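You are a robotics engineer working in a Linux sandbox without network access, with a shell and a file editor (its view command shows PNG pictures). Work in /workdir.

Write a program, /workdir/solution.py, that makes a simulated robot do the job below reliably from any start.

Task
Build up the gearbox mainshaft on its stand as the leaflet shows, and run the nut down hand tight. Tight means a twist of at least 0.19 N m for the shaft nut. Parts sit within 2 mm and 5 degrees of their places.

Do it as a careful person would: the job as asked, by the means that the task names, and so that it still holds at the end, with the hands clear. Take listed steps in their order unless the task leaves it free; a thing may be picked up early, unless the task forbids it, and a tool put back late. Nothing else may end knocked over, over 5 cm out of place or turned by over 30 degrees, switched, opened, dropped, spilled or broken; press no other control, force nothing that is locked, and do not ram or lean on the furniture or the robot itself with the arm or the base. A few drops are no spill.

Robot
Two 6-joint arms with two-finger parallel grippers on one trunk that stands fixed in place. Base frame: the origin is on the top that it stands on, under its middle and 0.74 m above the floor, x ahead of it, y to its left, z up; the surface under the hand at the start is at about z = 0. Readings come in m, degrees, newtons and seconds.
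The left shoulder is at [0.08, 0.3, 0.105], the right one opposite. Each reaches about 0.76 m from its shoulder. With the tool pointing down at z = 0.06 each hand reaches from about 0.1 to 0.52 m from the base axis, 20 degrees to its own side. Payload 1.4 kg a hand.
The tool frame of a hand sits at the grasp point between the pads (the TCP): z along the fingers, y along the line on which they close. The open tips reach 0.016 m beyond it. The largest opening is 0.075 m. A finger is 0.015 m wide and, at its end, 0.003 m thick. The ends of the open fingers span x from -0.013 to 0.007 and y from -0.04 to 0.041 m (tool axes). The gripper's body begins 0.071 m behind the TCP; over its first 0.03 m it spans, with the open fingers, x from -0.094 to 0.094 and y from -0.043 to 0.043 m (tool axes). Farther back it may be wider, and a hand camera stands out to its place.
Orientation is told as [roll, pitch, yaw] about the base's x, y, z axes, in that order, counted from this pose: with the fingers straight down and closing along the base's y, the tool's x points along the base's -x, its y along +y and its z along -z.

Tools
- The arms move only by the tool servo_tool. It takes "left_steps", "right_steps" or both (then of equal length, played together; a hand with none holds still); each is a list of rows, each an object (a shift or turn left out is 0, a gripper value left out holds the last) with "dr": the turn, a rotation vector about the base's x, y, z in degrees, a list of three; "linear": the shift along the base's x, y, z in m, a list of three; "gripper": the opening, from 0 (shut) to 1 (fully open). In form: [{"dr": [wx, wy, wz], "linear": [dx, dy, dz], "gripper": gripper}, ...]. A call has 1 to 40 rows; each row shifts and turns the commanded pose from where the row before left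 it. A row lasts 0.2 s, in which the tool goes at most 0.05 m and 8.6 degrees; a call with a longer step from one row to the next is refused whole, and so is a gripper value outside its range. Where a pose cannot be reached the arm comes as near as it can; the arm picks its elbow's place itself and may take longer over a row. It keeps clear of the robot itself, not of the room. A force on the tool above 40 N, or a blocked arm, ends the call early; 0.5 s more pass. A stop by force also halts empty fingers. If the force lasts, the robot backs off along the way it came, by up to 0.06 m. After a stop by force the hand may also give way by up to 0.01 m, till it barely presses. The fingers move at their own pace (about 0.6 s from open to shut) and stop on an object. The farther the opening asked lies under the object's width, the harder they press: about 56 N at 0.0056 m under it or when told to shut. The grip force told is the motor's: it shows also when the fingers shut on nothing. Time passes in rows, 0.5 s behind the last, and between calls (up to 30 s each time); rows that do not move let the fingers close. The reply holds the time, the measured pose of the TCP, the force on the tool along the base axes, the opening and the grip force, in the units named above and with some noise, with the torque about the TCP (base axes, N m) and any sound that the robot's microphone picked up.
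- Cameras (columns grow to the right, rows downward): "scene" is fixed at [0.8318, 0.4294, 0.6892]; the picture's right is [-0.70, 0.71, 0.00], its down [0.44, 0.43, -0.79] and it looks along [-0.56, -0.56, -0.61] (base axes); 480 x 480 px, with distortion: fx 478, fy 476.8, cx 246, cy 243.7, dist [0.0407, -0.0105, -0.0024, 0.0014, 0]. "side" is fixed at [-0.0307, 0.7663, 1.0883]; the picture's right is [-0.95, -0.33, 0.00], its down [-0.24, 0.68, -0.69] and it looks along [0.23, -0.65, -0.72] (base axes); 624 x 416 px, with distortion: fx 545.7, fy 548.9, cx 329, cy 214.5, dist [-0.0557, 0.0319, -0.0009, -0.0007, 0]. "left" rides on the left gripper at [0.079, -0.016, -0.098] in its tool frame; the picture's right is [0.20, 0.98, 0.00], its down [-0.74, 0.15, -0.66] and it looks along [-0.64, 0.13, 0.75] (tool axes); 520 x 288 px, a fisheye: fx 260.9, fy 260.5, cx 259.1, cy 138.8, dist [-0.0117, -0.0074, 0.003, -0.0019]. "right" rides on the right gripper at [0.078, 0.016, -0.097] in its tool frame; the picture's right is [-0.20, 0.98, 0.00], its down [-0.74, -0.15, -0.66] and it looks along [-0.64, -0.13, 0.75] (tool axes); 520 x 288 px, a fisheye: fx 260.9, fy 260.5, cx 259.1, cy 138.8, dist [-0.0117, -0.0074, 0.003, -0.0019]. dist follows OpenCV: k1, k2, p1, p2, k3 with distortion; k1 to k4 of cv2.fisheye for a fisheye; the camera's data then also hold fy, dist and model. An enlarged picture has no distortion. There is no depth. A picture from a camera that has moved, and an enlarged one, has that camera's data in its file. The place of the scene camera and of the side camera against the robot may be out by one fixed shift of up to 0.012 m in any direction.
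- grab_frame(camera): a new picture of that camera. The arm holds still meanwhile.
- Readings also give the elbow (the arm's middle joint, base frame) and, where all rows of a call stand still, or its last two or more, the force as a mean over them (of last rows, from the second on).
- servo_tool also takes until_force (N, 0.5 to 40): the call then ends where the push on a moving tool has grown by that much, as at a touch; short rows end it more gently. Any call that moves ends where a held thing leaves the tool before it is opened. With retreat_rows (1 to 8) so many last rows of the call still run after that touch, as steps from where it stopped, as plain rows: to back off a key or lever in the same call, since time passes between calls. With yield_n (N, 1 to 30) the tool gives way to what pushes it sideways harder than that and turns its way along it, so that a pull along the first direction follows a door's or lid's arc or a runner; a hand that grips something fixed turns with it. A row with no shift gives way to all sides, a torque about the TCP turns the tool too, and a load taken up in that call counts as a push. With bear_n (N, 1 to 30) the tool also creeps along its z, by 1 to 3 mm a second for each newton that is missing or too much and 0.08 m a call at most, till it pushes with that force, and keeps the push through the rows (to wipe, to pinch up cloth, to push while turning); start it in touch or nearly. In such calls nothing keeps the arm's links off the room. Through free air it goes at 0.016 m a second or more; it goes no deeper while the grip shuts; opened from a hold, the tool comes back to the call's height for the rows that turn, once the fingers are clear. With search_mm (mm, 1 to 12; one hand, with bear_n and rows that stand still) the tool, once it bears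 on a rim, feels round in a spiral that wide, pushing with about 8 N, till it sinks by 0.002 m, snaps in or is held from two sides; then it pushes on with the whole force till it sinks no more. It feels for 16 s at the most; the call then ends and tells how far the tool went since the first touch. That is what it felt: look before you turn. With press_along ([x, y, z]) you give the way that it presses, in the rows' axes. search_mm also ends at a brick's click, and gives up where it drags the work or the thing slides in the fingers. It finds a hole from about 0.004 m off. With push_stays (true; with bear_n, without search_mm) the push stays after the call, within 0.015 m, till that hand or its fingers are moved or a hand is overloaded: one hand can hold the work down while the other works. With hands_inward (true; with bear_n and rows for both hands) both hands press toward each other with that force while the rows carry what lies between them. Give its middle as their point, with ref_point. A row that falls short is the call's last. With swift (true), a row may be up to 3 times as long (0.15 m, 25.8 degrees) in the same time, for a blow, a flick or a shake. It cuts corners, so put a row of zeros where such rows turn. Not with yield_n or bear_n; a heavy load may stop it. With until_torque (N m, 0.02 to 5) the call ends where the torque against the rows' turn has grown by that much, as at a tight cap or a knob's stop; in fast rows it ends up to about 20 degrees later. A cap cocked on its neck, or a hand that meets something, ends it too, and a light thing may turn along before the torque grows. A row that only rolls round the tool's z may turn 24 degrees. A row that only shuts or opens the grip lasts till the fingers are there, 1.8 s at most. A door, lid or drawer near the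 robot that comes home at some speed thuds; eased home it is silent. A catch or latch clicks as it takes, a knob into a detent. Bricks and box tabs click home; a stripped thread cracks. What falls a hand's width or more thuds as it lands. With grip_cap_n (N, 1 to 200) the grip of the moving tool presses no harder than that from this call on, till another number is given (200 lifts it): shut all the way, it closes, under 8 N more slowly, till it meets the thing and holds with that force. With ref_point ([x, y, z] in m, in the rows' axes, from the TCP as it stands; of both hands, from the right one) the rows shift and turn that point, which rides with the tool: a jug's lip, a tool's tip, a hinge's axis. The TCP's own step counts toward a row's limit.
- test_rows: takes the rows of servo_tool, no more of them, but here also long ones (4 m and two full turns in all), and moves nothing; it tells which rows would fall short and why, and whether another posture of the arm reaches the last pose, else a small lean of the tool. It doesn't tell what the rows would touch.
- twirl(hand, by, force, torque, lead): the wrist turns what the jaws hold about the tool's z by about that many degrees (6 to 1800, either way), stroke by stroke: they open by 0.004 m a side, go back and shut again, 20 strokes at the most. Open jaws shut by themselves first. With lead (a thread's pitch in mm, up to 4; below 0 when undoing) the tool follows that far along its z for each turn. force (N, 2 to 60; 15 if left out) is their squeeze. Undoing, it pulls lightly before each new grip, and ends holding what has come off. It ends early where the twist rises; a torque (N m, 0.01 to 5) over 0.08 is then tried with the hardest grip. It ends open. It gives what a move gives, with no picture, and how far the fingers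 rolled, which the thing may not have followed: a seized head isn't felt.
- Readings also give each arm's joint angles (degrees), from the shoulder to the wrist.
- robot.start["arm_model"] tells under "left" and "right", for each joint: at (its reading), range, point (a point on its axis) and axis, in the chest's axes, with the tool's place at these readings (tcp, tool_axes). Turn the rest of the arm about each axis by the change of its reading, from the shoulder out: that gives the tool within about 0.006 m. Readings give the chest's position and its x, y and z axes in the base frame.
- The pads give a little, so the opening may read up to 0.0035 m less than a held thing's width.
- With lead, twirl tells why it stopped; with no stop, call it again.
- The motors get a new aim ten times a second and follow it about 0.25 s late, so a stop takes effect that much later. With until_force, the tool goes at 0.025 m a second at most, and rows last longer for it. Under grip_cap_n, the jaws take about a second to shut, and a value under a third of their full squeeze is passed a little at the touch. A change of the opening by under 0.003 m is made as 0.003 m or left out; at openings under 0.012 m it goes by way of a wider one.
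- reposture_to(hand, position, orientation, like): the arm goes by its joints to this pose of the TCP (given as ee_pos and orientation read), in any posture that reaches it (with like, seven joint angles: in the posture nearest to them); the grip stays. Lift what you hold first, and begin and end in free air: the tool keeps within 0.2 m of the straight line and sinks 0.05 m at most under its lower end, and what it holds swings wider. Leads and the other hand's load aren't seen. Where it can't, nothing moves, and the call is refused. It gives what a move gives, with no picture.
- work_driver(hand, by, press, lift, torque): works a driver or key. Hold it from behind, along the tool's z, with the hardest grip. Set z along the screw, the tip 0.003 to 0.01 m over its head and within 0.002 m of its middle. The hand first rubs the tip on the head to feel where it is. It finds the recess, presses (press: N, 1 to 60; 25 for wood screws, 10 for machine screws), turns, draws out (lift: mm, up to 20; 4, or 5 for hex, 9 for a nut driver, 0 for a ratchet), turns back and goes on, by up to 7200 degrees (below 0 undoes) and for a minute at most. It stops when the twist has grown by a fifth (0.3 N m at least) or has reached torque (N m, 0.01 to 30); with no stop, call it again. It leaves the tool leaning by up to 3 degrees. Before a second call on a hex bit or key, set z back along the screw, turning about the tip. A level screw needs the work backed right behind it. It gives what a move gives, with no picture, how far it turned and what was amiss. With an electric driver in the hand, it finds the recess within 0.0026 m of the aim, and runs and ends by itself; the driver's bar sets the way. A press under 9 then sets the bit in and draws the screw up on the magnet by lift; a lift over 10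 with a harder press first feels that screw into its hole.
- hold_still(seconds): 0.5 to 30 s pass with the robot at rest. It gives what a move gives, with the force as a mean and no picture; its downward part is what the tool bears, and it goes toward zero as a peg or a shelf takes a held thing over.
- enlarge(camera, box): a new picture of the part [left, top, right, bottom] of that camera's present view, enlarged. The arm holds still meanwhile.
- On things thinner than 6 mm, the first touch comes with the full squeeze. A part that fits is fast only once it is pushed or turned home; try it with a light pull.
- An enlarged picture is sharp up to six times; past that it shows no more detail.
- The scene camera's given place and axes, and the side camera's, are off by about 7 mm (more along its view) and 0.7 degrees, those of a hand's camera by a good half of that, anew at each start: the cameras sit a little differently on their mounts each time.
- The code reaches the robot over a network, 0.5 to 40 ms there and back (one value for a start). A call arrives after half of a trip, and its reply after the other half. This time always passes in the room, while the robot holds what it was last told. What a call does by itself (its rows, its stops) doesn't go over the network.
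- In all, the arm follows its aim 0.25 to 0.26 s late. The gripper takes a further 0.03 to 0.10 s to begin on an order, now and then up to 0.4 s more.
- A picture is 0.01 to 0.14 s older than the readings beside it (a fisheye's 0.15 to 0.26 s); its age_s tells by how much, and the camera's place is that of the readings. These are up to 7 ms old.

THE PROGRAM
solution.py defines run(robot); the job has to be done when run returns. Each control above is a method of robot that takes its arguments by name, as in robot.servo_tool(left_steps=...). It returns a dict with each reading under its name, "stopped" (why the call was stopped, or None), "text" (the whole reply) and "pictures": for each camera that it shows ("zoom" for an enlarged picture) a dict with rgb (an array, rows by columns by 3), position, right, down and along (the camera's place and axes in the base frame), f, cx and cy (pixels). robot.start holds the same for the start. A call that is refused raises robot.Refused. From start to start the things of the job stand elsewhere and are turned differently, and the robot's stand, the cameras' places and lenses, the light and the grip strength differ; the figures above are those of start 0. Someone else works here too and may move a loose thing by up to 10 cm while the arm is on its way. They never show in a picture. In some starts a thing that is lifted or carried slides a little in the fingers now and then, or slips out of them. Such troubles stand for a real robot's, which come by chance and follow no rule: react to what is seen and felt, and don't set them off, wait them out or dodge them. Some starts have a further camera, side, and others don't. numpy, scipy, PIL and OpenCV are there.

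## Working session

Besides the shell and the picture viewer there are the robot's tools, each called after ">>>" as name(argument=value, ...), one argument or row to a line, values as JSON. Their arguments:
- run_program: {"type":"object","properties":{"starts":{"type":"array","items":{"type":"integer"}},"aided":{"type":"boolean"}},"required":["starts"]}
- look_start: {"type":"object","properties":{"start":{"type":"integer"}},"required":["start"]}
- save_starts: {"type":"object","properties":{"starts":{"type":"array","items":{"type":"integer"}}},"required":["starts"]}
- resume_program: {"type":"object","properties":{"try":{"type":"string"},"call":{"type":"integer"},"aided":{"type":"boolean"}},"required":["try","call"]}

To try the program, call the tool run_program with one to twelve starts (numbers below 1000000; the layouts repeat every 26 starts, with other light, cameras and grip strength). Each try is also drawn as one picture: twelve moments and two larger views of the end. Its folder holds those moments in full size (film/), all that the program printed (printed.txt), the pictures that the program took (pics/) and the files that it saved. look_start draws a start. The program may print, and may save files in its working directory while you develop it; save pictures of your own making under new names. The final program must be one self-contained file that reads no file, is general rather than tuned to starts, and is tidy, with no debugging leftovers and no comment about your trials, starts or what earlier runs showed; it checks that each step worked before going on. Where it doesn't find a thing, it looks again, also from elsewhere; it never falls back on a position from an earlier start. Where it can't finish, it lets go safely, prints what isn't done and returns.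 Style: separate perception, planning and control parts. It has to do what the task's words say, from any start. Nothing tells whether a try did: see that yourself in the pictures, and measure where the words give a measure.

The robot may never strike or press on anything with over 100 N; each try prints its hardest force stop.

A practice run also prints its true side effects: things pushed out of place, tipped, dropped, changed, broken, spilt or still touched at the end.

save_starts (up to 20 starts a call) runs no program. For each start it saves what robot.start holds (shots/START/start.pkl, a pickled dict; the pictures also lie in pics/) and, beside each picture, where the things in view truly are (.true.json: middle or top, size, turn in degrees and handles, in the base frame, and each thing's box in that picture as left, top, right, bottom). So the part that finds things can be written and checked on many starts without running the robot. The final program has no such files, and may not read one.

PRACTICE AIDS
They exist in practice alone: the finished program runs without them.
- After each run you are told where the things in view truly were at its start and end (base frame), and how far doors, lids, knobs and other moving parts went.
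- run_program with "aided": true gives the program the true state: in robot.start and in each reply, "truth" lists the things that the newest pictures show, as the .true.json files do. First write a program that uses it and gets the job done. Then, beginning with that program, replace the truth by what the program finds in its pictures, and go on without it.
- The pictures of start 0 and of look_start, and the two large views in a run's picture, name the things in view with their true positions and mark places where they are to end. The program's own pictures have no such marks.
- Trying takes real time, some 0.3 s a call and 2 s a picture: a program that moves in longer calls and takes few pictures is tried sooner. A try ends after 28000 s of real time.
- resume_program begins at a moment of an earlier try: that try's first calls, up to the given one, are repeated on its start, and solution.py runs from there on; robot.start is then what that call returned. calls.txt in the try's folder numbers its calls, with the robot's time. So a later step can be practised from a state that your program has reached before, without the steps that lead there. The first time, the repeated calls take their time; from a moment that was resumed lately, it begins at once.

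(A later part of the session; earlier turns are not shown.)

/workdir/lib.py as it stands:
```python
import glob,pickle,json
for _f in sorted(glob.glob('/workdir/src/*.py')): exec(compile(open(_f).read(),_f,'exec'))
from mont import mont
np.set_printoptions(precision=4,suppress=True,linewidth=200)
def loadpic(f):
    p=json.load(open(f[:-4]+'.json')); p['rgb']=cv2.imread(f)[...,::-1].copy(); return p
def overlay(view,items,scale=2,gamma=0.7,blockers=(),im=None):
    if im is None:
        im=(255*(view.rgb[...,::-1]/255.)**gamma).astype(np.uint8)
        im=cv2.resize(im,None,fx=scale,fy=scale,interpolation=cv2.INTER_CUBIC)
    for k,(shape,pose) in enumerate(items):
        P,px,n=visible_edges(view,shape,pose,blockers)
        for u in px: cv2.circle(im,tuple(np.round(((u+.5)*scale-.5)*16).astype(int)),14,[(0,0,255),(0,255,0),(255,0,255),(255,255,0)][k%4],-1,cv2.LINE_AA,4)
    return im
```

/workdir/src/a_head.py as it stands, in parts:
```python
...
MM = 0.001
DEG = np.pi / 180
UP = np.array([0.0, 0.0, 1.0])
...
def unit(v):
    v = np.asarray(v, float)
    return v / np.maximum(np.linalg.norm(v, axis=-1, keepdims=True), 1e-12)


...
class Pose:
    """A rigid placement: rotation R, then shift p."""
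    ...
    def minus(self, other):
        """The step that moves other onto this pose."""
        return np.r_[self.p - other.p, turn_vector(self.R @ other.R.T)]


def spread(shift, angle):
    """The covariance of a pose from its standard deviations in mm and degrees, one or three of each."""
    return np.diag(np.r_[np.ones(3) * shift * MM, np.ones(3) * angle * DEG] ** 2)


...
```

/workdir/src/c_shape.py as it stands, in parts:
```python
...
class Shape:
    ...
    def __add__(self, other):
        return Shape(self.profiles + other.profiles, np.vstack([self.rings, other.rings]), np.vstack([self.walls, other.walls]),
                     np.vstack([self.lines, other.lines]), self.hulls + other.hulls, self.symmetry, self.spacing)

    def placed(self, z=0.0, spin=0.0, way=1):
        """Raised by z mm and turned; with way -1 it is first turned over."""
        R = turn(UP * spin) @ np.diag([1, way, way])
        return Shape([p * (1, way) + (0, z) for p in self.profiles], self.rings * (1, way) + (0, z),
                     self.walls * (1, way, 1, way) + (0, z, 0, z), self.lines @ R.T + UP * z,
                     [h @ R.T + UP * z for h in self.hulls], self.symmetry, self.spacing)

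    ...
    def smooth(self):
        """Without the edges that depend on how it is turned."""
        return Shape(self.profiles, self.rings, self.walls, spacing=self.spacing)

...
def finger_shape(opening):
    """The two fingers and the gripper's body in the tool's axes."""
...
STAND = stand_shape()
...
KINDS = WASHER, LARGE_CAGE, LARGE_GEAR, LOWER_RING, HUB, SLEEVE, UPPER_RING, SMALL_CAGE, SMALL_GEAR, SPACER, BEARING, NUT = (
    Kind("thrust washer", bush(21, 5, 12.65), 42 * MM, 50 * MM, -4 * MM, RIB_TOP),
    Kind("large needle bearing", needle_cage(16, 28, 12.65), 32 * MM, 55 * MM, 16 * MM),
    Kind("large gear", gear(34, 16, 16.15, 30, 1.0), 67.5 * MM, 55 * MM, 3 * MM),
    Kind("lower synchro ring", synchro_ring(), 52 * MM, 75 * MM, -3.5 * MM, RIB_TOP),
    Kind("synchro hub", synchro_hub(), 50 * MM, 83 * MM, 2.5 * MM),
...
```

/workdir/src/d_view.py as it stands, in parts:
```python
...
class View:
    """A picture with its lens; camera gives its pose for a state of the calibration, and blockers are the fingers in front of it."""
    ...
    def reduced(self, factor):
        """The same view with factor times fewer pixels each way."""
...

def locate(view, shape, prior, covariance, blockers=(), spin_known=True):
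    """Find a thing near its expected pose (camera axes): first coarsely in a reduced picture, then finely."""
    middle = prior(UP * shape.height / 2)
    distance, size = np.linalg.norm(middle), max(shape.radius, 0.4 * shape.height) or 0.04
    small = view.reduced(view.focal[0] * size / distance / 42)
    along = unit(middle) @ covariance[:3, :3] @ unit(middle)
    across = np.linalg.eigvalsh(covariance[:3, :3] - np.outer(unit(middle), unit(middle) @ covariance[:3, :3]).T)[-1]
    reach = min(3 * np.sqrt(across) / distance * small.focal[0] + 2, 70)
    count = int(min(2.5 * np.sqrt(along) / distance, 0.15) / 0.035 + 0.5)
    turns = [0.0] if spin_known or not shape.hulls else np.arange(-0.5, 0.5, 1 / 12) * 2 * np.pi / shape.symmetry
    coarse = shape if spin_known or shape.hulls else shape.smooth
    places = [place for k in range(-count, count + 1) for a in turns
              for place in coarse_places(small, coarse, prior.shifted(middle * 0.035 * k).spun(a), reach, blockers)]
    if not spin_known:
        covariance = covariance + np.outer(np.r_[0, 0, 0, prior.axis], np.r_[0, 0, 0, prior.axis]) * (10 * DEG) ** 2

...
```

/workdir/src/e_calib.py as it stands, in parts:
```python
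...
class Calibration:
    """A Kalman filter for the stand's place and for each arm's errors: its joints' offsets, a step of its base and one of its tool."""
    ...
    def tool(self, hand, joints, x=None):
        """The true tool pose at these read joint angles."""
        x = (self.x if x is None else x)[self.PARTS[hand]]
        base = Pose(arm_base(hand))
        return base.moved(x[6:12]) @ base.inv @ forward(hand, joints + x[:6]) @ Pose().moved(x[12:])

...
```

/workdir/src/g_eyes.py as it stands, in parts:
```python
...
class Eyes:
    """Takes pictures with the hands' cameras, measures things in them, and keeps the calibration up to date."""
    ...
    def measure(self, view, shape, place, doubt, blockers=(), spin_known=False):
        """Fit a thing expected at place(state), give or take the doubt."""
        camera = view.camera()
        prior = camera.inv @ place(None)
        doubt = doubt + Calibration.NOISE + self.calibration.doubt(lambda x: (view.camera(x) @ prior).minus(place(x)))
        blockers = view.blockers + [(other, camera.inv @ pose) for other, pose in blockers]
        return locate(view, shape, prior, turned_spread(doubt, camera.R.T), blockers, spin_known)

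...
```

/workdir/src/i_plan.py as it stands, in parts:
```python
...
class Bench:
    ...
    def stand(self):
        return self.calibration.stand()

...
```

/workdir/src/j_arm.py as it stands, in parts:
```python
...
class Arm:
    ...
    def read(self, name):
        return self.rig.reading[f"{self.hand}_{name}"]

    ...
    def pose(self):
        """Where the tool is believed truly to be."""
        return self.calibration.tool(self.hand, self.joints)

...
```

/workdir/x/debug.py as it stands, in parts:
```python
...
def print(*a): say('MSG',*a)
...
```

```bash
cd /workdir && for r in 025_start1 025_start4 025_start7 024_start3 025_start6; do echo $r; grep -E " stand [0-9]|======" runs/$r/trace.txt | awk '{ if ($3==">mount") printf "\n%s %s: ", $5,$6; else printf "%s ", $4 }'; echo; done
```

```text
025_start1
0.71 0.67 0.62 0.70 0.65 0.68 
thrust washer: 0.80 0.81 0.77 0.56 
large needle: 0.57 0.74 0.63 
large gear: 0.57 0.51 0.72 0.66 0.54 
lower synchro: 0.69 0.34 0.52 
synchro hub: 0.54 0.61 0.42 0.54 
selector sleeve: 0.53 0.56 0.38 0.51 
upper synchro: 0.60 0.53 0.61 
small needle: 0.48 0.54 
small gear: 0.41 0.47 0.52 0.54 
spacer : 0.38 0.56 
ball bearing: 0.59 0.53 
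shaft nut: 0.66 0.51 0.49 0.48 0.49 0.51 0.48 0.49 0.50 0.50 0.49 0.48 0.51 0.49 0.49 0.50 0.49 0.50 0.50 0.50 0.50 0.50 0.50 0.50 0.50 0.50 0.51 0.50 0.50 0.51 0.51 0.51 0.52 
025_start4
0.62 0.54 0.55 0.74 0.66 0.60 
thrust washer: 0.73 0.73 0.66 0.48 
large needle: 0.55 0.69 0.58 
large gear: 0.82 0.64 0.62 
lower synchro: 0.50 0.34 0.46 
synchro hub: 0.56 0.52 0.36 0.47 
selector sleeve: 0.53 0.26 0.54 0.45 0.41 0.49 
upper synchro: 0.58 0.58 0.60 
small needle: 0.42 0.51 
small gear: 0.38 0.39 0.49 0.52 
spacer : 0.39 0.54 
ball bearing: 0.56 0.49 
shaft nut: 0.69 0.51 0.53 0.54 0.53 0.54 0.53 0.54 0.53 0.54 0.54 0.53 0.53 0.54 0.54 0.53 0.54 0.53 0.54 0.53 0.53 0.53 0.54 0.54 0.53 0.53 0.53 0.53 0.53 0.53 0.53 0.54 0.55 
025_start7
0.75 0.70 0.66 0.70 0.65 0.63 
thrust washer: 0.77 0.75 0.61 
large needle: 0.69 0.71 0.63 
large gear: 0.57 0.64 0.67 
lower synchro: 0.51 0.21 0.64 0.46 0.48 0.46 0.48 0.50 0.36 0.39 0.41 
synchro hub: 0.47 0.49 0.33 0.52 
selector sleeve: 0.57 0.60 0.45 0.52 
upper synchro: 0.57 0.57 0.61 
small needle: 0.46 0.53 
small gear: 0.39 0.44 0.49 0.54 
spacer : 0.33 0.54 
ball bearing: 0.60 0.65 0.52 
shaft nut: 0.64 0.67 0.60 0.59 0.56 0.56 0.57 0.56 0.57 0.57 0.56 0.55 0.57 0.57 0.56 0.56 0.56 0.56 0.56 0.56 0.56 0.56 0.56 0.56 0.56 0.57 0.56 0.56 0.56 0.55 0.58 0.58 0.58 
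024_start3
0.68 0.60 0.55 0.74 0.65 0.59 
thrust washer: 0.78 0.76 0.57 
large needle: 0.77 0.70 0.61 
large gear: 0.73 0.82 0.62 0.59 
lower synchro: 0.46 0.68 0.42 0.52 
synchro hub: 0.55 0.58 0.42 0.56 
selector sleeve: 0.50 0.23 0.53 0.54 0.28 0.49 0.07 0.46 0.56 0.49 0.54 
upper synchro: 0.56 0.58 0.54 0.59 
small needle: 0.46 0.55 
small gear: 0.38 0.48 0.54 
spacer : 0.37 0.57 
ball bearing: 0.54 0.52 
shaft nut: 0.64 0.16 0.14 0.14 0.13 0.14 0.12 0.41 0.46 0.46 0.49 0.62 0.62 0.55 0.56 0.55 0.55 0.56 0.57 0.54 0.55 0.54 0.56 0.58 0.54 0.53 0.54 0.53 0.51 0.50 0.53 0.52 0.51 0.51 0.50 0.51 0.50 0.51 
025_start6
0.75 0.68 0.62 0.61 0.57 0.54 
thrust washer: 0.73 0.81 0.75 0.71 0.54 
large needle: 0.66 0.59 0.63 0.57 
large gear: 0.57 0.60 0.65 0.54 
lower synchro: 0.35 0.28 0.27 0.42 0.26 0.18 0.49 0.47 0.47 0.46 0.18 0.47 0.44 0.17 0.37 0.42 0.16 0.38 0.41 0.45 
```

```bash
cd /workdir && python3 mont.py v/a.png 4 0.55 runs/025_start6/o0352.jpg runs/025_start6/o0369.jpg runs/025_start6/o0373.jpg runs/025_start6/o0380.jpg runs/025_start7/o0327.jpg runs/025_start4/o0436.jpg runs/024_start3/o0432.jpg runs/025_start6/o0386.jpg; grep -n GOOD_MATCH src/f_find.py | head -2; cat mont.py
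```

```text
4:GOOD_MATCH = 0.3
163:    rows, columns = linear_sum_assignment(np.maximum(matches, GOOD_MATCH), maximize=True)
import sys,cv2,numpy as np
def mont(imgs,cols,out,scale=1,labels=None):
    ims=[cv2.imread(i) if isinstance(i,str) else i for i in imgs]
    ims=[cv2.resize(i,None,fx=scale,fy=scale,interpolation=cv2.INTER_CUBIC if scale>1 else cv2.INTER_AREA) if scale!=1 else i.copy() for i in ims]
    h=max(i.shape[0] for i in ims);w=max(i.shape[1] for i in ims)
    rows=(len(ims)+cols-1)//cols
    M=np.zeros((rows*h,cols*w,3),np.uint8)
    for k,i in enumerate(ims):
        if i.ndim==2: i=cv2.cvtColor(i,cv2.COLOR_GRAY2BGR)
        if labels: cv2.putText(i,str(labels[k]),(3,14),0,0.45,(0,255,255),1)
        M[k//cols*h:k//cols*h+i.shape[0],k%cols*w:k%cols*w+i.shape[1]]=i
    cv2.imwrite(out,M)
if __name__=='__main__':
    mont(sys.argv[4:],int(sys.argv[2]),sys.argv[1],float(sys.argv[3]),labels=[a.split('/')[-1][:-4] for a in sys.argv[4:]])
```

View /workdir/v/a.png

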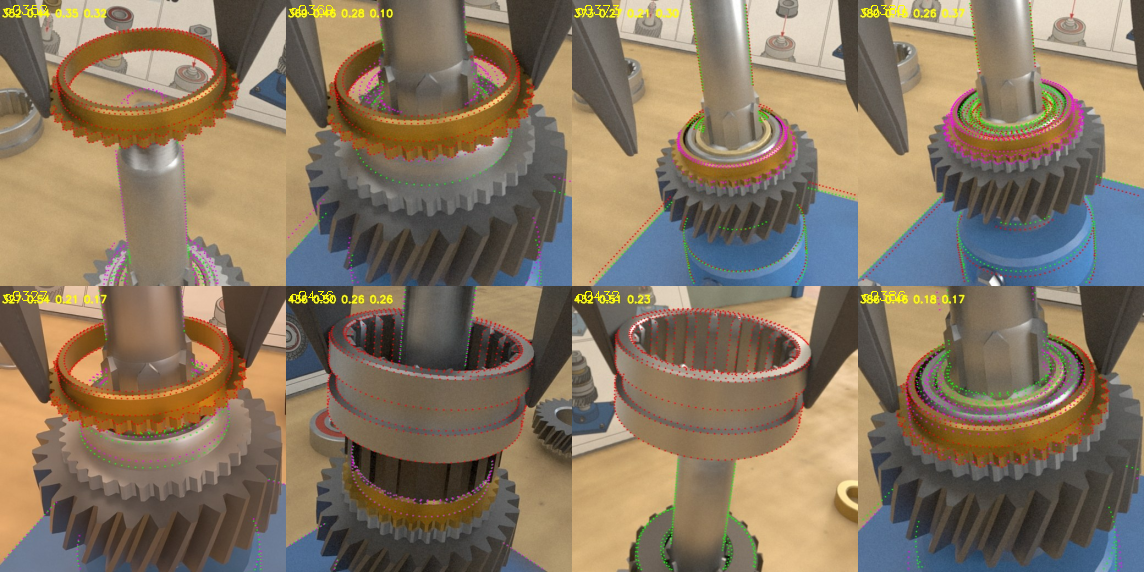

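```bash
cd /workdir && cat > obs.py <<'EOF'
from lib import *
def dec(o):
    if isinstance(o,tuple) and len(o) and isinstance(o[0],str):
        if o[0]=='Pose': return Pose(*o[1:])
        if o[0] in('Kind','Part'): return KINDS[o[1]]
        if o[0]=='Shape': return KINDS[o[1]].shape
        return None
    if isinstance(o,(list,tuple)): return [dec(v) for v in o]
    return o
def load(run): return pickle.load(open(f'/workdir/runs/{run}/obs.pkl','rb'))
def setup(run,n,o):
    C=Calibration(); C.x=o['x'].copy(); C.P=o['P'].copy(); E=Eyes.__new__(Eyes); E.calibration=C; m=dec(o['mount']); h=o['hand']; E.mounts={h:m}; E.held_matches={}
    f=glob.glob(f'/workdir/runs/{run}/pics/{n:03d}_*.png')[0]
    v=View(loadpic(f),lambda x=None:C.tool(h,o['joints'],x)@m,[(finger_shape(o['width']),m.inv)])
    return E,v
EOF
cat > t44.py <<'EOF'
from obs import *
import sys,time
run=sys.argv[1]; O=load(run); spin={}; ims=[]
for n,o in O.items():
    for name,a,r in o['calls']:
        if name=='part_on_shaft' and r[1]>.3: spin[dec(a[0])]=dec(r[0]).yaw
        if name=='stand' and o['fitted']>=3:
            if o['fitted']==11 and n%7: continue
            bl=dec(a[1]) if len(a)>1 else []
            sm=to=STAND
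            for k in KINDS[:o['fitted']]:
                sm=sm+k.shape.smooth.placed(k.seat/MM); to=to+k.shape.placed(k.seat/MM,spin.get(k,0)); to.symmetry=30
            out=[]
            for s in (sm,to):
                E,v=setup(run,n,o); t=time.time(); b=E.calibration.stand()@Pose(UP*.1)
                f=E.measure(v,s,E.calibration.stand,np.zeros((6,6)),bl,True); d=(v.camera()@f.pose@Pose(UP*.1)).minus(b)
                out.append('%.2f n=%4d %5.1f %5.1f %5.1f | %4.1f %4.1f %4.1f %.1fs'%(f.score,f.count,*d[:3]/MM,*d[3:]/DEG,time.time()-t))
            print(n,KINDS[o['fitted']].name[:14].ljust(14),'held' if o['part'] else '    ',*out,sep='  ')
EOF
(python3 t44.py 025_start4 > /tmp/a.txt &  python3 t44.py 025_start6 > /tmp/b.txt; wait); cat /tmp/a.txt /tmp/b.txt
```

```text
Traceback (most recent call last):
  File "/workdir/t44.py", line 15, in <module>
    E,v=setup(run,n,o); t=time.time(); b=E.calibration.stand()@Pose(UP*.1)
        ~~~~~^^^^^^^^^
  File "/workdir/obs.py", line 13, in setup
    f=glob.glob(f'/workdir/runs/{run}/pics/{n:03d}_*.png')[0]
      ~~~~~~~~~~~~~~~~~~~~~~~~~~~~~~~~~~~~~~~~~~~~~~~~~~~~^^^
IndexError: list index out of range
Traceback (most recent call last):
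  File "/workdir/t44.py", line 15, in <module>
    E,v=setup(run,n,o); t=time.time(); b=E.calibration.stand()@Pose(UP*.1)
        ~~~~~^^^^^^^^^
  File "/workdir/obs.py", line 13, in setup
    f=glob.glob(f'/workdir/runs/{run}/pics/{n:03d}_*.png')[0]
      ~~~~~~~~~~~~~~~~~~~~~~~~~~~~~~~~~~~~~~~~~~~~~~~~~~~~^^^
IndexError: list index out of range
```

```bash
cd /workdir && ls runs/025_start4/pics | grep png | tr '\n' ' ' | head -c 1500; echo; ls runs/025_start4/pics | wc -l; python3 -c "
import pickle;O=pickle.load(open('runs/025_start4/obs.pkl','rb'));print(len(O),list(O)[:70])"
```

```text
000_left.png 000_right.png 000_scene.png 000_side.png 001_left.png 002_right.png 003_zoom.png 009_left.png 010_zoom.png 016_right.png 019_left.png 020_zoom.png 026_right.png 027_zoom.png 033_zoom.png 037_zoom.png 040_zoom.png 046_zoom.png 049_zoom.png 053_zoom.png 059_left.png 060_zoom.png 066_right.png 067_zoom.png 068_zoom.png 070_zoom.png 071_zoom.png 072_zoom.png 073_zoom.png 075_zoom.png 079_right.png 080_zoom.png 086_left.png 087_zoom.png 088_zoom.png 092_left.png 093_zoom.png 099_right.png 100_zoom.png 1013_zoom.png 1027_zoom.png 1040_zoom.png 1061_zoom.png 1075_zoom.png 1087_zoom.png 108_left.png 109_zoom.png 1106_zoom.png 1127_zoom.png 112_zoom.png 1147_zoom.png 1162_zoom.png 1183_zoom.png 1199_zoom.png 1212_zoom.png 121_zoom.png 1224_zoom.png 1252_zoom.png 125_zoom.png 1275_zoom.png 1301_zoom.png 1326_zoom.png 1356_zoom.png 1377_zoom.png 139_zoom.png 148_zoom.png 159_zoom.png 166_right.png 167_zoom.png 168_zoom.png 171_zoom.png 181_zoom.png 185_zoom.png 201_zoom.png 248_zoom.png 252_right.png 253_zoom.png 256_zoom.png 277_zoom.png 281_zoom.png 299_zoom.png 308_zoom.png 313_right.png 314_zoom.png 317_zoom.png 335_zoom.png 338_zoom.png 354_zoom.png 365_zoom.png 370_right.png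 371_zoom.png 374_zoom.png 391_zoom.png 394_zoom.png 404_zoom.png 417_zoom.png 434_zoom.png 440_left.png 441_zoom.png 444_zoom.png 458_zoom.png 461_zoom.png 476_zoom.png 481_zoom.png 487_zoom.png 497_zoom.png 509_zoom.png 513_right.png 514_zoom.png 517_zoom.png 536_zoom.png 539_zoom.png 552_zoom.pn
314
151 [3, 8, 9, 14, 17, 18, 23, 24, 29, 32, 35, 40, 43, 46, 51, 52, 57, 58, 59, 60, 61, 62, 63, 64, 67, 68, 73, 74, 75, 78, 79, 84, 85, 91, 92, 95, 103, 106, 119, 127, 137, 143, 144, 145, 148, 157, 160, 175, 219, 223, 224, 227, 247, 250, 267, 276, 280, 281, 284, 301, 304, 319, 330, 334, 335, 338, 354, 357, 367, 379]
```

```bash
cd /workdir && python3 - <<'EOF'
import re
s=open('obs.py').read()
s=s.replace("""def load(run): return pickle.load(open(f'/workdir/runs/{run}/obs.pkl','rb'))""","""def load(run):
    O=pickle.load(open(f'/workdir/runs/{run}/obs.pkl','rb'))
    fs=sorted(glob.glob(f'/workdir/runs/{run}/pics/*.png'),key=lambda f:int(f.split('/')[-1].split('_')[0]))[-len(O):]
    for o,f in zip(O.values(),fs): o['file']=f; assert ('zoom' in f)==o['zoom']
    return O""")
s=s.replace("""    f=glob.glob(f'/workdir/runs/{run}/pics/{n:03d}_*.png')[0]\n""","    f=o['file']\n")
open('obs.py','w').write(s)
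EOF
(python3 t44.py 025_start4 > /tmp/a.txt &  python3 t44.py 025_start6 > /tmp/b.txt; wait); cat /tmp/a.txt /tmp/b.txt
```

```text
304  lower synchro   held  0.50 n= 123   0.8   0.1  -0.6 | -0.1  0.1 -0.0 0.1s  0.34 n= 194   0.9   0.2  -0.5 | -0.0  0.1  0.1 0.1s
319  lower synchro   held  0.34 n= 171   0.8  -0.6  -0.3 | -0.0  0.1  0.0 0.1s  0.49 n= 491   0.5  -0.8   0.1 | -0.1  0.1 -0.1 0.1s
330  lower synchro         0.46 n= 413  -0.2  -1.0  -0.4 | -0.3  0.2  0.0 0.1s  0.54 n= 752  -0.4  -1.1  -0.2 | -0.3  0.1 -0.1 0.1s
357  synchro hub     held  0.42 n= 170   0.1   1.5   0.1 | -0.2  0.0 -0.0 0.1s  0.30 n= 263   0.0   1.5   0.0 | -0.2  0.0 -0.0 0.1s
367  synchro hub     held  0.52 n= 138  -0.7  -0.4   0.1 |  0.0 -0.1 -0.0 0.1s  0.37 n= 211  -0.7  -0.5   0.3 |  0.0 -0.2 -0.1 0.1s
379  synchro hub     held  0.36 n= 540  -0.1  -0.4  -0.2 |  0.0 -0.1 -0.1 0.1s  0.36 n= 882   0.0  -0.3  -0.2 |  0.1 -0.1 -0.1 0.1s
395  synchro hub           0.47 n= 318  -0.6  -0.9  -1.4 | -0.0  0.1 -0.0 0.1s  0.46 n= 772  -1.0  -1.2  -0.7 | -0.2  0.2 -0.0 0.1s
421  selector sleev  held  0.53 n= 166  -0.6   1.3  -0.1 | -0.2  0.0  0.0 0.1s  0.51 n= 188  -0.6   1.3  -0.1 | -0.1  0.0  0.0 0.1s
436  selector sleev  held  0.26 n= 208   0.2   0.6   0.2 | -0.2  0.1  0.0 0.1s  0.28 n= 662  -0.0   0.9   0.6 | -0.2  0.2  0.1 0.1s
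440  selector sleev        0.54 n= 212  -0.9   0.6  -0.6 |  0.1  0.1 -0.1 0.1s  0.46 n= 522  -0.9   0.6  -0.6 |  0.1  0.1 -0.0 0.1s
446  selector sleev        0.45 n= 411   1.8   2.4   2.1 |  0.3 -0.3  0.0 0.1s  0.52 n= 715   1.7   2.3   2.2 |  0.3 -0.3 -0.0 0.2s
455  selector sleev  held  0.41 n= 256  -0.3   0.4   0.1 |  0.1  0.1  0.0 0.1s  0.53 n= 541  -0.4   0.3   0.1 |  0.1  0.1 -0.1 0.2s
467  selector sleev        0.49 n= 353  -1.4   0.4  -0.4 | -0.2  0.1  0.0 0.1s  0.55 n= 666  -1.5   0.4  -0.3 | -0.3  0.2 -0.0 0.1s
496  upper synchro   held  0.58 n= 405   1.3   1.4   1.0 |  0.0 -0.1 -0.0 0.1s  0.55 n= 453   1.3   1.4   1.0 | -0.0 -0.1 -0.2 0.2s
509  upper synchro   held  0.58 n= 688   0.5  -0.2   0.0 |  0.1 -0.2 -0.1 0.1s  0.53 n= 858   0.5  -0.2  -0.0 |  0.1 -0.2 -0.2 0.2s
520  upper synchro         0.60 n= 646  -0.9  -1.1  -0.3 | -0.1  0.1 -0.1 0.1s  0.57 n= 961  -0.8  -1.1  -0.3 | -0.1  0.1 -0.2 0.2s
551  small needle b  held  0.37 n= 457   1.1   1.1   1.3 | -0.1 -0.1 -0.0 0.1s  0.33 n= 591   1.1   1.1   1.4 | -0.1 -0.1 -0.2 0.2s
592  small needle b        0.51 n= 877  -1.7  -0.9  -0.5 | -0.2  0.2 -0.1 0.1s  0.49 n=1354  -1.6  -0.9  -0.5 | -0.1  0.2 -0.1 0.2s
611  small gear      held  0.38 n= 472   0.0   1.5   1.2 | -0.0 -0.1 -0.0 0.1s  0.35 n= 592   0.2   1.5   1.2 | -0.0 -0.2 -0.1 0.2s
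616  small gear      held  0.39 n= 459   0.2  -0.1   1.1 |  0.0 -0.1 -0.0 0.1s  0.35 n= 578   0.2  -0.1   1.3 |  0.0 -0.2 -0.1 0.2s
625  small gear      held  0.49 n= 816   0.3  -0.1   0.6 |  0.1 -0.1 -0.0 0.1s  0.43 n=1049   0.3  -0.1   0.7 |  0.1 -0.1  0.1 0.2s
644  small gear            0.52 n= 797  -1.8   0.0   0.1 | -0.1  0.1 -0.1 0.1s  0.49 n=1220  -1.7   0.1   0.0 | -0.0  0.1 -0.0 0.2s
665  spacer          held  0.39 n= 320   0.1   1.5   0.7 | -0.0 -0.0 -0.0 0.1s  0.43 n= 542   0.1   1.5   0.8 |  0.2 -0.1 -0.2 0.2s
693  spacer                0.54 n= 641  -0.9  -1.4  -0.3 | -0.0  0.1 -0.1 0.1s  0.45 n=1115  -0.6  -1.3  -0.7 |  0.1  0.0 -0.0 0.2s
716  ball bearing    held  0.56 n= 298   0.9   1.3   0.7 | -0.1 -0.0 -0.0 0.1s  0.38 n= 526   0.8   1.1   0.7 | -0.1  0.0  0.1 0.2s
746  ball bearing          0.49 n= 592  -1.6  -1.2  -0.2 | -0.1 -0.0 -0.0 0.1s  0.43 n=1018  -1.4  -1.0  -0.6 |  0.1 -0.1  0.1 0.2s
1295  shaft nut             0.54 n= 701   0.4  -0.1  -0.5 | -0.1 -0.0 -0.1 0.2s  0.41 n=1120   0.4  -0.2  -0.5 | -0.2 -0.0  0.6 0.3s
1316  shaft nut             0.55 n= 697  -0.1   0.4   0.3 | -0.0  0.1 -0.1 0.2s  0.43 n=1123  -0.1   0.3   0.2 | -0.1  0.1  0.5 0.2s
352  lower synchro   held  0.35 n= 143   0.7   0.7  -0.4 | -0.2  0.1 -0.0 0.1s  0.24 n= 239   0.9   0.8  -0.4 | -0.2  0.1 -0.1 0.1s
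369  lower synchro   held  0.28 n= 167   0.3  -1.3  -0.9 | -0.1  0.1  0.0 0.1s  0.36 n= 464   0.4  -1.3  -0.8 | -0.1  0.1 -0.1 0.1s
373  lower synchro         0.27 n= 284   0.6  -1.1   1.0 | -0.1 -0.1 -0.0 0.1s  0.50 n= 578  -0.5  -1.9  -1.0 | -0.3  0.3  0.1 0.1s
376  lower synchro         0.42 n= 322  -0.3   0.8   1.8 | -0.0 -0.2  0.4 0.1s  0.39 n= 657  -0.0   0.8   1.5 |  0.2 -0.5  1.3 0.1s
380  lower synchro         0.15 n= 480   0.7   0.0  -0.3 |  0.2  0.1 -0.0 0.1s  0.13 n= 814   0.4   0.0  -0.4 |  0.2  0.2  0.0 0.1s
386  lower synchro   held  0.18 n= 375   0.0  -0.1   0.9 | -0.1 -0.0 -0.0 0.1s  0.14 n= 695  -0.6  -0.2   1.3 | -0.1  0.1 -0.6 0.1s
390  lower synchro         0.21 n= 468  -0.3  -1.8   0.3 | -0.1 -0.2 -0.0 0.1s  0.47 n= 748  -0.8  -2.0  -1.3 | -0.5  0.4 -0.2 0.1s
394  lower synchro         0.47 n= 479   0.5   0.0  -0.5 | -0.1  0.0  0.1 0.1s  0.46 n= 818   0.7   0.2  -0.5 | -0.2  0.0 -0.1 0.1s
405  lower synchro         0.22 n= 492  -0.1  -1.5   0.5 | -0.1 -0.1 -0.0 0.1s  0.47 n= 768  -0.6  -1.8  -1.0 | -0.4  0.3 -0.5 0.1s
409  lower synchro         0.46 n= 482   0.9   0.3   0.1 | -0.1 -0.0  0.1 0.1s  0.46 n= 819   1.1   0.4   0.1 | -0.1 -0.1 -0.5 0.1s
415  lower synchro   held  0.18 n= 381  -0.4  -0.2   1.1 | -0.3 -0.0 -0.0 0.1s  0.14 n= 702  -0.5  -0.3   1.3 | -0.1  0.1 -0.8 0.1s
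419  lower synchro         0.18 n= 461  -0.1  -1.1  -0.6 |  0.1 -0.2 -0.0 0.1s  0.46 n= 735  -1.4  -2.0  -1.5 | -0.4  0.3 -0.5 0.1s
423  lower synchro         0.44 n= 484   0.8   0.7   0.4 | -0.0 -0.1  0.1 0.1s  0.45 n= 826   1.0   0.8   0.3 | -0.0 -0.1 -0.3 0.1s
431  lower synchro   held  0.17 n= 384   0.1   0.2   0.6 | -0.0 -0.2 -0.0 0.1s  0.18 n= 675  -0.1  -0.4   0.7 |  0.3 -0.1  0.4 0.1s
435  lower synchro         0.18 n= 472  -0.5  -0.8  -0.2 | -0.1 -0.1  0.0 0.1s  0.25 n= 779  -1.6  -1.6  -0.8 | -0.0 -0.2 -0.1 0.1s
439  lower synchro         0.42 n= 476   0.3  -0.1  -0.5 |  0.0  0.1  0.1 0.1s  0.43 n= 813   0.3   0.0  -0.5 |  0.0  0.1 -0.4 0.1s
446  lower synchro   held  0.16 n= 429  -0.0   0.5   0.8 | -0.0 -0.0 -0.0 0.1s  0.12 n= 729  -0.6  -0.1   0.5 |  0.1  0.2 -0.7 0.1s
450  lower synchro         0.22 n= 479  -0.5  -0.7  -0.1 | -0.1 -0.1 -0.0 0.1s  0.45 n= 767  -1.4  -1.1  -1.0 | -0.3  0.3 -0.3 0.1s
454  lower synchro         0.41 n= 476   0.3   0.2   0.2 | -0.0  0.0  0.1 0.1s  0.42 n= 814   0.4   0.3   0.1 | -0.1  0.0 -0.3 0.1s
461  lower synchro         0.22 n= 483  -0.5  -0.6  -0.1 | -0.1 -0.0 -0.0 0.1s  0.45 n= 770  -1.3  -1.2  -0.9 | -0.3  0.3 -0.1 0.1s
```

```bash
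cd /workdir && python3 - <<'EOF'
s=open('src/d_view.py').read()
old=s[s.index("    distance, size = np.linalg.norm(middle)"):s.index("    reach = min(3 * np.sqrt(across)")]
new='''    distance = np.linalg.norm(middle)
    along = unit(middle) @ covariance[:3, :3] @ unit(middle)
    across = np.linalg.eigvalsh(covariance[:3, :3] - np.outer(unit(middle), unit(middle) @ covariance[:3, :3]).T)[-1]
    size = min(max(shape.radius, 0.4 * shape.height) or 0.04, max(SIZE, 5 * np.sqrt(across)))
    small = view.reduced(view.focal[0] * size / distance / 42)
'''
s=s.replace(old,new).replace("def locate(","SIZE = 0.034\n\n\ndef locate(")
open('src/d_view.py','w').write(s)
s=open('src/c_shape.py').read()
s=s.replace("self.hulls + other.hulls, self.symmetry, self.spacing)","self.hulls + other.hulls, max(self.symmetry, other.symmetry), self.spacing)")
open('src/c_shape.py','w').write(s)
EOF
cat > t44.py <<'EOF'
from obs import *
import lib,sys,time
for run in sys.argv[1:]:
  O=load(run); spin={}; ims=[]
  for n,o in O.items():
    for name,a,r in o['calls']:
        if name=='part_on_shaft' and r[1]>.3: spin[dec(a[0])]=dec(r[0]).yaw
        if name=='stand' and o['fitted']>=3:
            if o['fitted']==11 and n%7 and r[1]>.3: continue
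            bl=dec(a[1]) if len(a)>1 else []
            sm=to=STAND
            for k in KINDS[:o['fitted']]:
                sm=sm+k.shape.smooth.placed(k.seat/MM); to=to+k.shape.placed(k.seat/MM,spin.get(k,0))
            out=[]; E,v=setup(run,n,o); b=E.calibration.stand()@Pose(UP*.1)
            for s,size,d in ((sm,.064,4),(sm,.025,3),(to,.034,3),(to,.022,3)):
                lib.SIZE=size; t=time.time()
                f=E.measure(v,s,E.calibration.stand,spread(d,.5),bl,True); d=(v.camera()@f.pose@Pose(UP*.1)).minus(b)
                out.append('%.2f %4.1f %4.1f %4.1f'%(f.score,*d[:3]/MM))
            if r[1]<.4 or any(float(x[:4])<.3 for x in out): print(n,KINDS[o['fitted']].name[:14].ljust(14),'held' if o['part'] else '    ',*out,sep=' | ')
EOF
(python3 t44.py 025_start4 024_start3 025_start7 > /tmp/a.txt &  python3 t44.py 025_start6 025_start1 > /tmp/b.txt; wait); cat /tmp/a.txt /tmp/b.txt
```

```text
319 | lower synchro  | held | 0.14  1.9  0.2  3.8 | 0.34  0.8 -0.6 -0.3 | 0.49  0.5 -0.8  0.1 | 0.49  0.5 -0.8  0.1
379 | synchro hub    | held | 0.27 -0.5 -0.4 -1.4 | 0.36 -0.2 -0.5 -0.0 | 0.36  0.0 -0.3 -0.3 | 0.36  0.0 -0.3 -0.3
436 | selector sleev | held | 0.26 -0.4  1.3  1.0 | 0.26 -0.3  1.2  0.8 | 0.28 -0.1  1.0  0.7 | 0.28 -0.1  0.9  0.7
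611 | small gear     | held | 0.38  0.2  1.6  1.2 | 0.37  0.2  1.5  1.2 | 0.35  0.4  1.6  1.1 | 0.35  0.4  1.6  1.1
616 | small gear     | held | 0.37  0.3 -0.1  1.2 | 0.38  0.3 -0.1  1.2 | 0.36  0.5 -0.1  1.2 | 0.36  0.5 -0.1  1.2
665 | spacer         | held | 0.41  0.3  1.6  0.8 | 0.41  0.3  1.6  0.8 | 0.45  0.2  1.6  0.8 | 0.45  0.2  1.6  0.8
352 | lower synchro  | held | 0.32  2.0  1.7  4.7 | 0.57  2.1  1.7  0.2 | 0.47  2.4  1.9 -0.1 | 0.46  2.4  1.9 -0.1
369 | lower synchro  | held | 0.10  1.2 -0.7  5.2 | 0.29  0.3 -1.3 -0.9 | 0.36  0.4 -1.3 -0.8 | 0.36  0.4 -1.3 -0.8
373 | lower synchro  |      | 0.19  3.0  0.4 -1.2 | 0.55 -0.8 -2.0 -1.1 | 0.51 -0.6 -1.9 -0.9 | 0.51 -0.6 -1.9 -0.9
376 | lower synchro  |      | 0.25  1.2  4.5  3.5 | 0.44 -0.2  1.0  1.6 | 0.42 -0.0  1.1  1.3 | 0.42 -0.0  1.1  1.3
380 | lower synchro  |      | 0.26  0.1 -0.4  2.1 | 0.44  3.2  1.5  1.3 | 0.46  3.4  1.6  1.2 | 0.46  3.4  1.6  1.2
386 | lower synchro  | held | 0.18 -7.1 -2.6  1.8 | 0.40 -0.4 -0.5 -0.7 | 0.39 -0.3 -0.4 -0.7 | 0.39 -0.3 -0.4 -0.7
415 | lower synchro  | held | 0.17 -6.2 -2.4  1.3 | 0.37 -0.2 -0.7 -0.7 | 0.39 -0.2 -0.7 -0.6 | 0.39 -0.2 -0.7 -0.6
431 | lower synchro  | held | 0.16 -9.4 -3.8  2.4 | 0.34 -0.9 -0.2 -0.8 | 0.35 -0.7 -0.1 -0.8 | 0.35 -0.7 -0.1 -0.8
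435 | lower synchro  |      | 0.44 -1.6 -1.5 -1.3 | 0.44 -1.6 -1.5 -1.3 | 0.44 -1.6 -1.5 -1.4 | 0.44 -1.6 -1.5 -1.4
446 | lower synchro  | held | 0.14 -7.3 -3.0  1.0 | 0.29 -0.4 -0.6 -0.5 | 0.34 -0.4 -0.6 -0.4 | 0.34 -0.4 -0.6 -0.4
450 | lower synchro  |      | 0.40 -1.5 -1.2 -1.1 | 0.44 -1.5 -1.2 -0.9 | 0.45 -1.4 -1.1 -1.0 | 0.45 -1.4 -1.1 -1.0
335 | lower synchro  | held | 0.11  1.8  0.3  4.8 | 0.34  1.1  1.2 -0.1 | 0.47  1.0  1.2  0.0 | 0.47  1.0  1.2  0.0
468 | selector sleev | held | 0.38  0.2  1.4  0.6 | 0.38  0.2  1.4  0.6 | 0.35  0.6  1.1  0.3 | 0.35  0.6  1.1  0.3
692 | spacer         | held | 0.36  1.5  1.4  0.4 | 0.36  1.5  1.4  0.4 | 0.39  1.3  0.9  0.8 | 0.40  1.3  0.9  0.8Traceback (most recent call last):
  File "/workdir/t44.py", line 4, in <module>
    O=load(run); spin={}; ims=[]
  File "/workdir/obs.py", line 11, in load
    O=pickle.load(open(f'/workdir/runs/{run}/obs.pkl','rb'))
                  ~~~~^^^^^^^^^^^^^^^^^^^^^^^^^^^^^^^^^^^^^
FileNotFoundError: [Errno 2] No such file or directory: '/workdir/runs/024_start3/obs.pkl'
```

```bash
cd /workdir && grep -A40 "=========== large needle" runs/025_start8/trace.txt | cut -c1-260 | head -40; cat src/f_find.py | sed -n 95,172p
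```

```text
  210s #178 >mount =========== large needle bearing
  210s #178 fetching [ 135.7 -359.2    0. ] right facing=-88.0 lean=-15.0 cost=6.1 (array([ 0.2, -0.1,  0. ]), np.float64(2.503412119389555))
  218s #181 grip 47.1 F[0.6 0.3 0.5] T[0.08, 0.02, 0.02] w47.0
  220s #185 loose_part large needle bearing 0.58 [ 133.3 -360.     0.8] off [-2.5 -0.8  0.8] tilt 0.1
  223s #188 loose_part large needle bearing 0.54 [ 132.8 -361.6    0.2] off [-0.5 -1.6  0.2] tilt 0.1
  224s #189 settle True n=1 [0.5 0.6 0. ] mm [-0.   0.2 -0.4] deg
  229s #195 STOP None 
  229s #195 MSG the right hand was stopped (out of reach); trying again
  229s #195 >recover large needle bearing
  230s #196 grip 75.0 F[ 7.1 -2.2  9.1] T[-0.13, 0.7, 0.25] w73.9
  233s #198 fetching [ 132.8 -361.6    0. ] right facing=-90.2 lean=-15.0 cost=7.4 (array([ 0.2, -0.1,  0. ]), np.float64(2.503412119389555))
  235s #199 grip 47.1 F[ 0.2  1.  -1.2] T[-0.03, -0.01, -0.07] w46.8
  236s #203 loose_part large needle bearing 0.52 [ 131.6 -360.4    0.4] off [-1.2  1.1  0.4] tilt 0.3
  236s #204 SHORT right hand would fall short: row 6, 7 (row 6: the arm would meet the robot's body; short by 0.006 m and 0.0 degrees; no clear posture reaches the last pose from here; it does with the tool turned by [
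  236s #204 MSG the right arm cannot go that way; trying again
  236s #204 >recover large needle bearing
  237s #205 grip 75.0 F[ 0.2  0.2 -2.8] T[-0.01, -0.11, 0.08] w74.8
  237s #205 fetching [ 131.6 -360.4    0. ] right facing=-90.2 lean=-10.0 cost=9.8 (array([ 0.2, -0.1,  0. ]), np.float64(2.0988477637449723))
  239s #206 grip 47.1 F[ 1.4 -0.3 -1.6] T[0.0, -0.04, -0.01] w46.8
  239s #207 SHORT right hand would fall short: row 1 (row 1: the arm would meet the robot's body; short by 0.006 m and 2.0 degrees; no clear posture reaches the last pose from here)
  239s #207 MSG the right arm cannot go that way; trying again
  239s #207 >recover large needle bearing
  240s #208 grip 75.0 F[ 0.8  1.  -1.3] T[-0.04, -0.1, 0.03] w74.8
  240s #208 fetching [ 131.6 -360.4    0. ] right facing=-90.2 lean=-10.0 cost=10.8 (array([ 0.2, -0.1,  0. ]), np.float64(2.0988477637449723))
  242s #209 grip 47.1 F[ 1.1 -0.1 -1.5] T[-0.04, -0.08, 0.01] w46.8
  242s #210 SHORT right hand would fall short: row 1 (row 1: the arm would meet the robot's body; short by 0.006 m and 2.0 degrees; no clear posture reaches the last pose from here)
  242s #210 MSG the right arm cannot go that way; trying again
  242s #210 >recover large needle bearing
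  243s #211 grip 75.0 F[ 0.2 -0.1 -0.9] T[0.0, -0.05, 0.0] w74.8
  243s #211 fetching [ 131.6 -360.4    0. ] right facing=-90.2 lean=-10.0 cost=11.8 (array([ 0.2, -0.1,  0. ]), np.float64(2.0988477637449723))
  245s #212 grip 47.1 F[ 0.2 -0.4 -1.1] T[-0.04, -0.07, 0.02] w46.8
  245s #213 SHORT right hand would fall short: row 1 (row 1: the arm would meet the robot's body; short by 0.006 m and 2.0 degrees; no clear posture reaches the last pose from here)
  245s #213 MSG the right arm cannot go that way; trying again
  245s #213 >recover large needle bearing
  246s #214 grip 75.0 F[-0.2 -0.2 -1.4] T[-0.02, -0.05, 0.0] w74.8
  246s #214 fetching [ 131.6 -360.4    0. ] right facing=-90.2 lean=-10.0 cost=12.8 (array([ 0.2, -0.1,  0. ]), np.float64(2.0988477637449723))
  248s #215 grip 47.1 F[ 0.  -0.4 -1.9] T[-0.01, -0.07, 0.03] w46.8
  248s #216 SHORT right hand would fall short: row 1 (row 1: the arm would meet the robot's body; short by 0.006 m and 2.0 degrees; no clear posture reaches the last pose from here)
  248s #216 MSG the right arm cannot go that way; trying again
  248s #216 >recover large needle bearing
    outer = np.vstack([face((-0.225, 0.225), tall), face(wide, [0.32]), face(wide, [0]) - (0, 0.015, 0)])
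    points, signs = np.vstack([inner, outer]), np.r_[np.ones(len(inner)), -np.ones(len(outer))]
    pictures = [(view, view.camera().inv, paper_mask(view)) for view in views]

    def votes(middles, R):
        return np.hstack([cv2.remap(mask, view.pixels(local(middles + points @ R.T)).astype(np.float32), None, cv2.INTER_LINEAR) * signs
                          for view, local, mask in pictures])

    rough = best(lambda *pose: votes(*pose).sum(1), np.arange(0.36, 0.8, 0.02), np.arange(-0.5, 0.5, 0.02), np.arange(-160, -19, 5) * DEG)
    rim = np.vstack([face(wide, (0, 0.305)), face((-0.21, 0.21), tall)])
    along = np.array([(1, 0, 0)] * 2 * len(wide) + [LEAFLET_SLOPE] * 2 * len(tall))
    normals = [unit((view.project(rough(rim + 1e-3 * along)) - view.project(rough(rim)))[:, ::-1] * (1, -1)) for view in views]

    def edges(middles, R):
        total = 0.5 * votes(middles, R).sum(1)
        for (view, local, mask), normal in zip(pictures, normals):
            pixels = view.pixels(local(middles + rim @ R.T)).astype(np.float32)
            c = view.contrast(pixels, normal, 1.6) * (cv2.remap(abs(mask), pixels, None, cv2.INTER_NEAREST) > 0)
            total += (2 * c / (c + 4)).sum(1)
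        return total

    near = np.arange(-0.04, 0.041, 0.004)
    pose = best(edges, rough.p[0] + near, rough.p[1] + near, rough.yaw + np.arange(-10, 11) * DEG)
    cast = votes(pose.p[None, None], pose.R)
    return pose, cast.sum() / (abs(cast).sum() + 20)


@dataclass(eq=False)
class Sighting:
    """A round thing on the bench: for each kind of part, the pose that it would have and how well it would match."""
    place: np.ndarray
    poses: dict
    matches: dict

    @property
    def kind(self):
        return max(self.matches, key=self.matches.get)

    @property
    def lead(self):
        """By how much the best match beats the next one, and chance."""
        second, best = sorted([0.26, *self.matches.values()])[-2:]
        return best - second if best > 0.26 else second - best

    @property
    def clear(self):
        return self.lead > 0.08


def identify(view, place, rests, blockers=()):
    """Try kinds of part on the round spot at this place; rests tells for each how high its underside would lie."""
    camera, sighting = view.camera(), Sighting(place, {}, {})
    way = place - camera.p
    blockers = view.blockers + [(shape, camera.inv @ pose) for shape, pose in blockers]
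    doubt = spread(2.5, 0.8)
    doubt[:3, :3] += np.outer(way, way) * 0.009 ** 2
    for kind, rest in rests.items():
        prior = Pose(place + way * (rest + kind.height - place[2]) / way[2] - UP * kind.height)
        fit = locate(view, kind.shape, camera.inv @ prior, turned_spread(doubt, camera.R.T), blockers, False)
        ray = camera.R @ fit.pose.p
        sighting.poses[kind] = Pose(camera.p + ray * (rest - camera.p[2]) / ray[2], turn(UP * (camera @ fit.pose).yaw))
        sighting.matches[kind] = fit.score
    return sighting


def assign(sightings, kinds):
    """For each kind that is found, the sighting that is it."""
    matches = np.array([[sighting.matches.get(kind, 0) for sighting in sightings] for kind in kinds]).reshape(len(kinds), -1)
    rows, columns = linear_sum_assignment(np.maximum(matches, GOOD_MATCH), maximize=True)
    return {kinds[k]: sightings[j] for k, j in zip(rows, columns) if matches[k, j] > GOOD_MATCH}


def board_pose(washer, middle, upper):
    """The board's pose from the places of its three parts, one of which may have been taken off."""
    pairs = [(washer, upper, -1, 1), (washer, middle, -1, 0), (middle, upper, 0, 1)]
    a, b, i, j = min(pairs, key=lambda pair: max(abs(np.linalg.norm(pair[1] - pair[0]) - BOARD_PITCH * (pair[3] - pair[2])), 8 * MM))
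    along = unit((b - a) * (1, 1, 0))
    return Pose(((a + b) / 2 - along * BOARD_PITCH * (i + j) / 2) * (1, 1, 0), turn(UP * np.arctan2(along[1], along[0])))
```

```bash
cd /workdir && grep -hE "see_fitted (synchro hub|selector)|get_ready|wriggle n" runs/025_start[147]/trace.txt runs/024_start3/trace.txt | cut -c1-130; grep -B3 -A22 "=========== selector" runs/025_start1/trace.txt | tail -18 | cut -c1-150
```

```text
  115s #94 get_ready stand [302.8  -0.5   0. ] yaw 0 votes 0.98 leaflet [556.  96.   0.]
  437s #424 see_fitted synchro hub 0.39 dz 0.2 xy [ 0.  -0.1] tilt 0.0 yaw 10.0
  498s #487 see_fitted selector sleeve 0.63 dz 0.1 xy [-0. -0.] tilt 0.3 yaw 0.1
   98s #85 get_ready stand [ 302.6 -100.4    0. ] yaw 0 votes 0.65 leaflet [592. -20.   0.]
  146s #131 wriggle n=4 h 83.6
  386s #395 see_fitted synchro hub 0.36 dz 0.6 xy [-0.  0.] tilt 0.3 yaw 10.2
  431s #440 see_fitted selector sleeve 0.52 dz 0.0 xy [0.1 0.1] tilt 0.3 yaw -0.5
  442s #446 see_fitted selector sleeve 0.58 dz 0.2 xy [-0.1  0.1] tilt 0.6 yaw -0.6
  461s #467 see_fitted selector sleeve 0.59 dz 0.2 xy [ 0. -0.] tilt 0.2 yaw -0.2
  114s #89 get_ready stand [ 301.4 -100.     0. ] yaw 0 votes 1.04 leaflet [580. -60.   0.]
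  383s #376 wriggle n=4 h 75.7
  453s #456 see_fitted synchro hub 0.39 dz 0.5 xy [ 0. -0.] tilt 0.2 yaw 10.4
  517s #525 see_fitted selector sleeve 0.65 dz 0.1 xy [0.1 0.1] tilt 0.3 yaw -0.0
   96s #83 get_ready stand [ 300.5 -104.9    0. ] yaw 0 votes 0.96 leaflet [596. -76.   0.]
  402s #403 see_fitted synchro hub 0.41 dz 0.7 xy [-0.7 -0. ] tilt 0.2 yaw 9.7
  497s #503 see_fitted selector sleeve 0.54 dz 13.1 xy [-0.   0.4] tilt 5.0 yaw 0.2
  499s #506 see_fitted selector sleeve 0.26 dz 1.8 xy [0.8 0.2] tilt 3.5 yaw 12.8
  503s #509 see_fitted selector sleeve 0.55 dz 13.2 xy [-0.   0.5] tilt 4.8 yaw 19.2
  514s #515 see_fitted selector sleeve 0.63 dz 13.0 xy [-0.1  0.1] tilt 5.5 yaw 19.8
  534s #538 see_fitted selector sleeve 0.65 dz 0.3 xy [-0.4 -0.1] tilt 0.2 yaw -0.3
  452s #437 settle True n=3 [ 0.3  0.3 -1. ] mm [0.2 0.2 0.2] deg
  460s #445 settle True n=6 [ 0.1 -0.4  0.2] mm [-0.3 -0.2 -0.3] deg
  461s #446 grip 0.0 F[ 4.3 -1.8  0.4] T[-0.07, 0.0, 0.01] w59.3
  463s #449 held 0.52 [ 5.4  0.2 19.5] lean 24.9 roll -0.3 yaw -6.4 change [-0.   0.2 -0.2] 0.2 deg w59.3
  463s #449 >come_over_shaft left facing -51 swerve 0
  468s #452 held 0.57 [ 5.4  0.2 19.4] lean 24.9 roll -0.3 yaw -26.4 change [ 0.   0.1 -0.1] 0.0 deg w59.3
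  468s #452 stand 0.53 n=197 surprise [-0.4 -1.   1.1] mm [-0.1  0.1 -0. ] deg
  468s #452 sight [  0.9   8.8 171.5] tilt [ 0.3 -1.2] turn 3.2
  472s #456 settle True n=2 [ 0.5  0.8 -0.7] mm [0.3 0.1 0.3] deg
  472s #457 held 0.56 [ 5.5  0.2 19.4] lean 24.9 roll -0.3 yaw -6.4 change [ 0. -0. -0.] 0.0 deg w59.3
  472s #457 stand 0.56 n=168 surprise [0.2 0.3 0. ] mm [-0.1  0.1 -0. ] deg
  472s #457 sight [ -0.1  -0.4 163.3] tilt [ 0.1 -0.3] turn -0.3
  472s #457 settle True n=0 [-0.1 -0.4  0.3] mm [0.3 0.1 0.3] deg
  482s #467 lower to 105.0 short -6.7 off [ 0.9 -0.8] F[ 2.2 -2.9 -0.4] T[0.06, 0.04, -0.01] w59.3
  482s #468 held 0.58 [ 5.4  0.2 19.5] lean 24.9 roll -0.3 yaw -6.5 change [-0.1 -0.   0.1] 0.0 deg w59.3
  482s #468 stand 0.38 n=206 surprise [0.4 1.3 0.3] mm [-0.2 -0.  -0. ] deg
  482s #468 sight [ 0.7 -1.8 97.9] tilt [ 0.8 -1.1] turn -0.2
  485s #471 settle True n=3 [-0.5 -0.3  0.1] mm [0.4 0.1 0.2] deg
```

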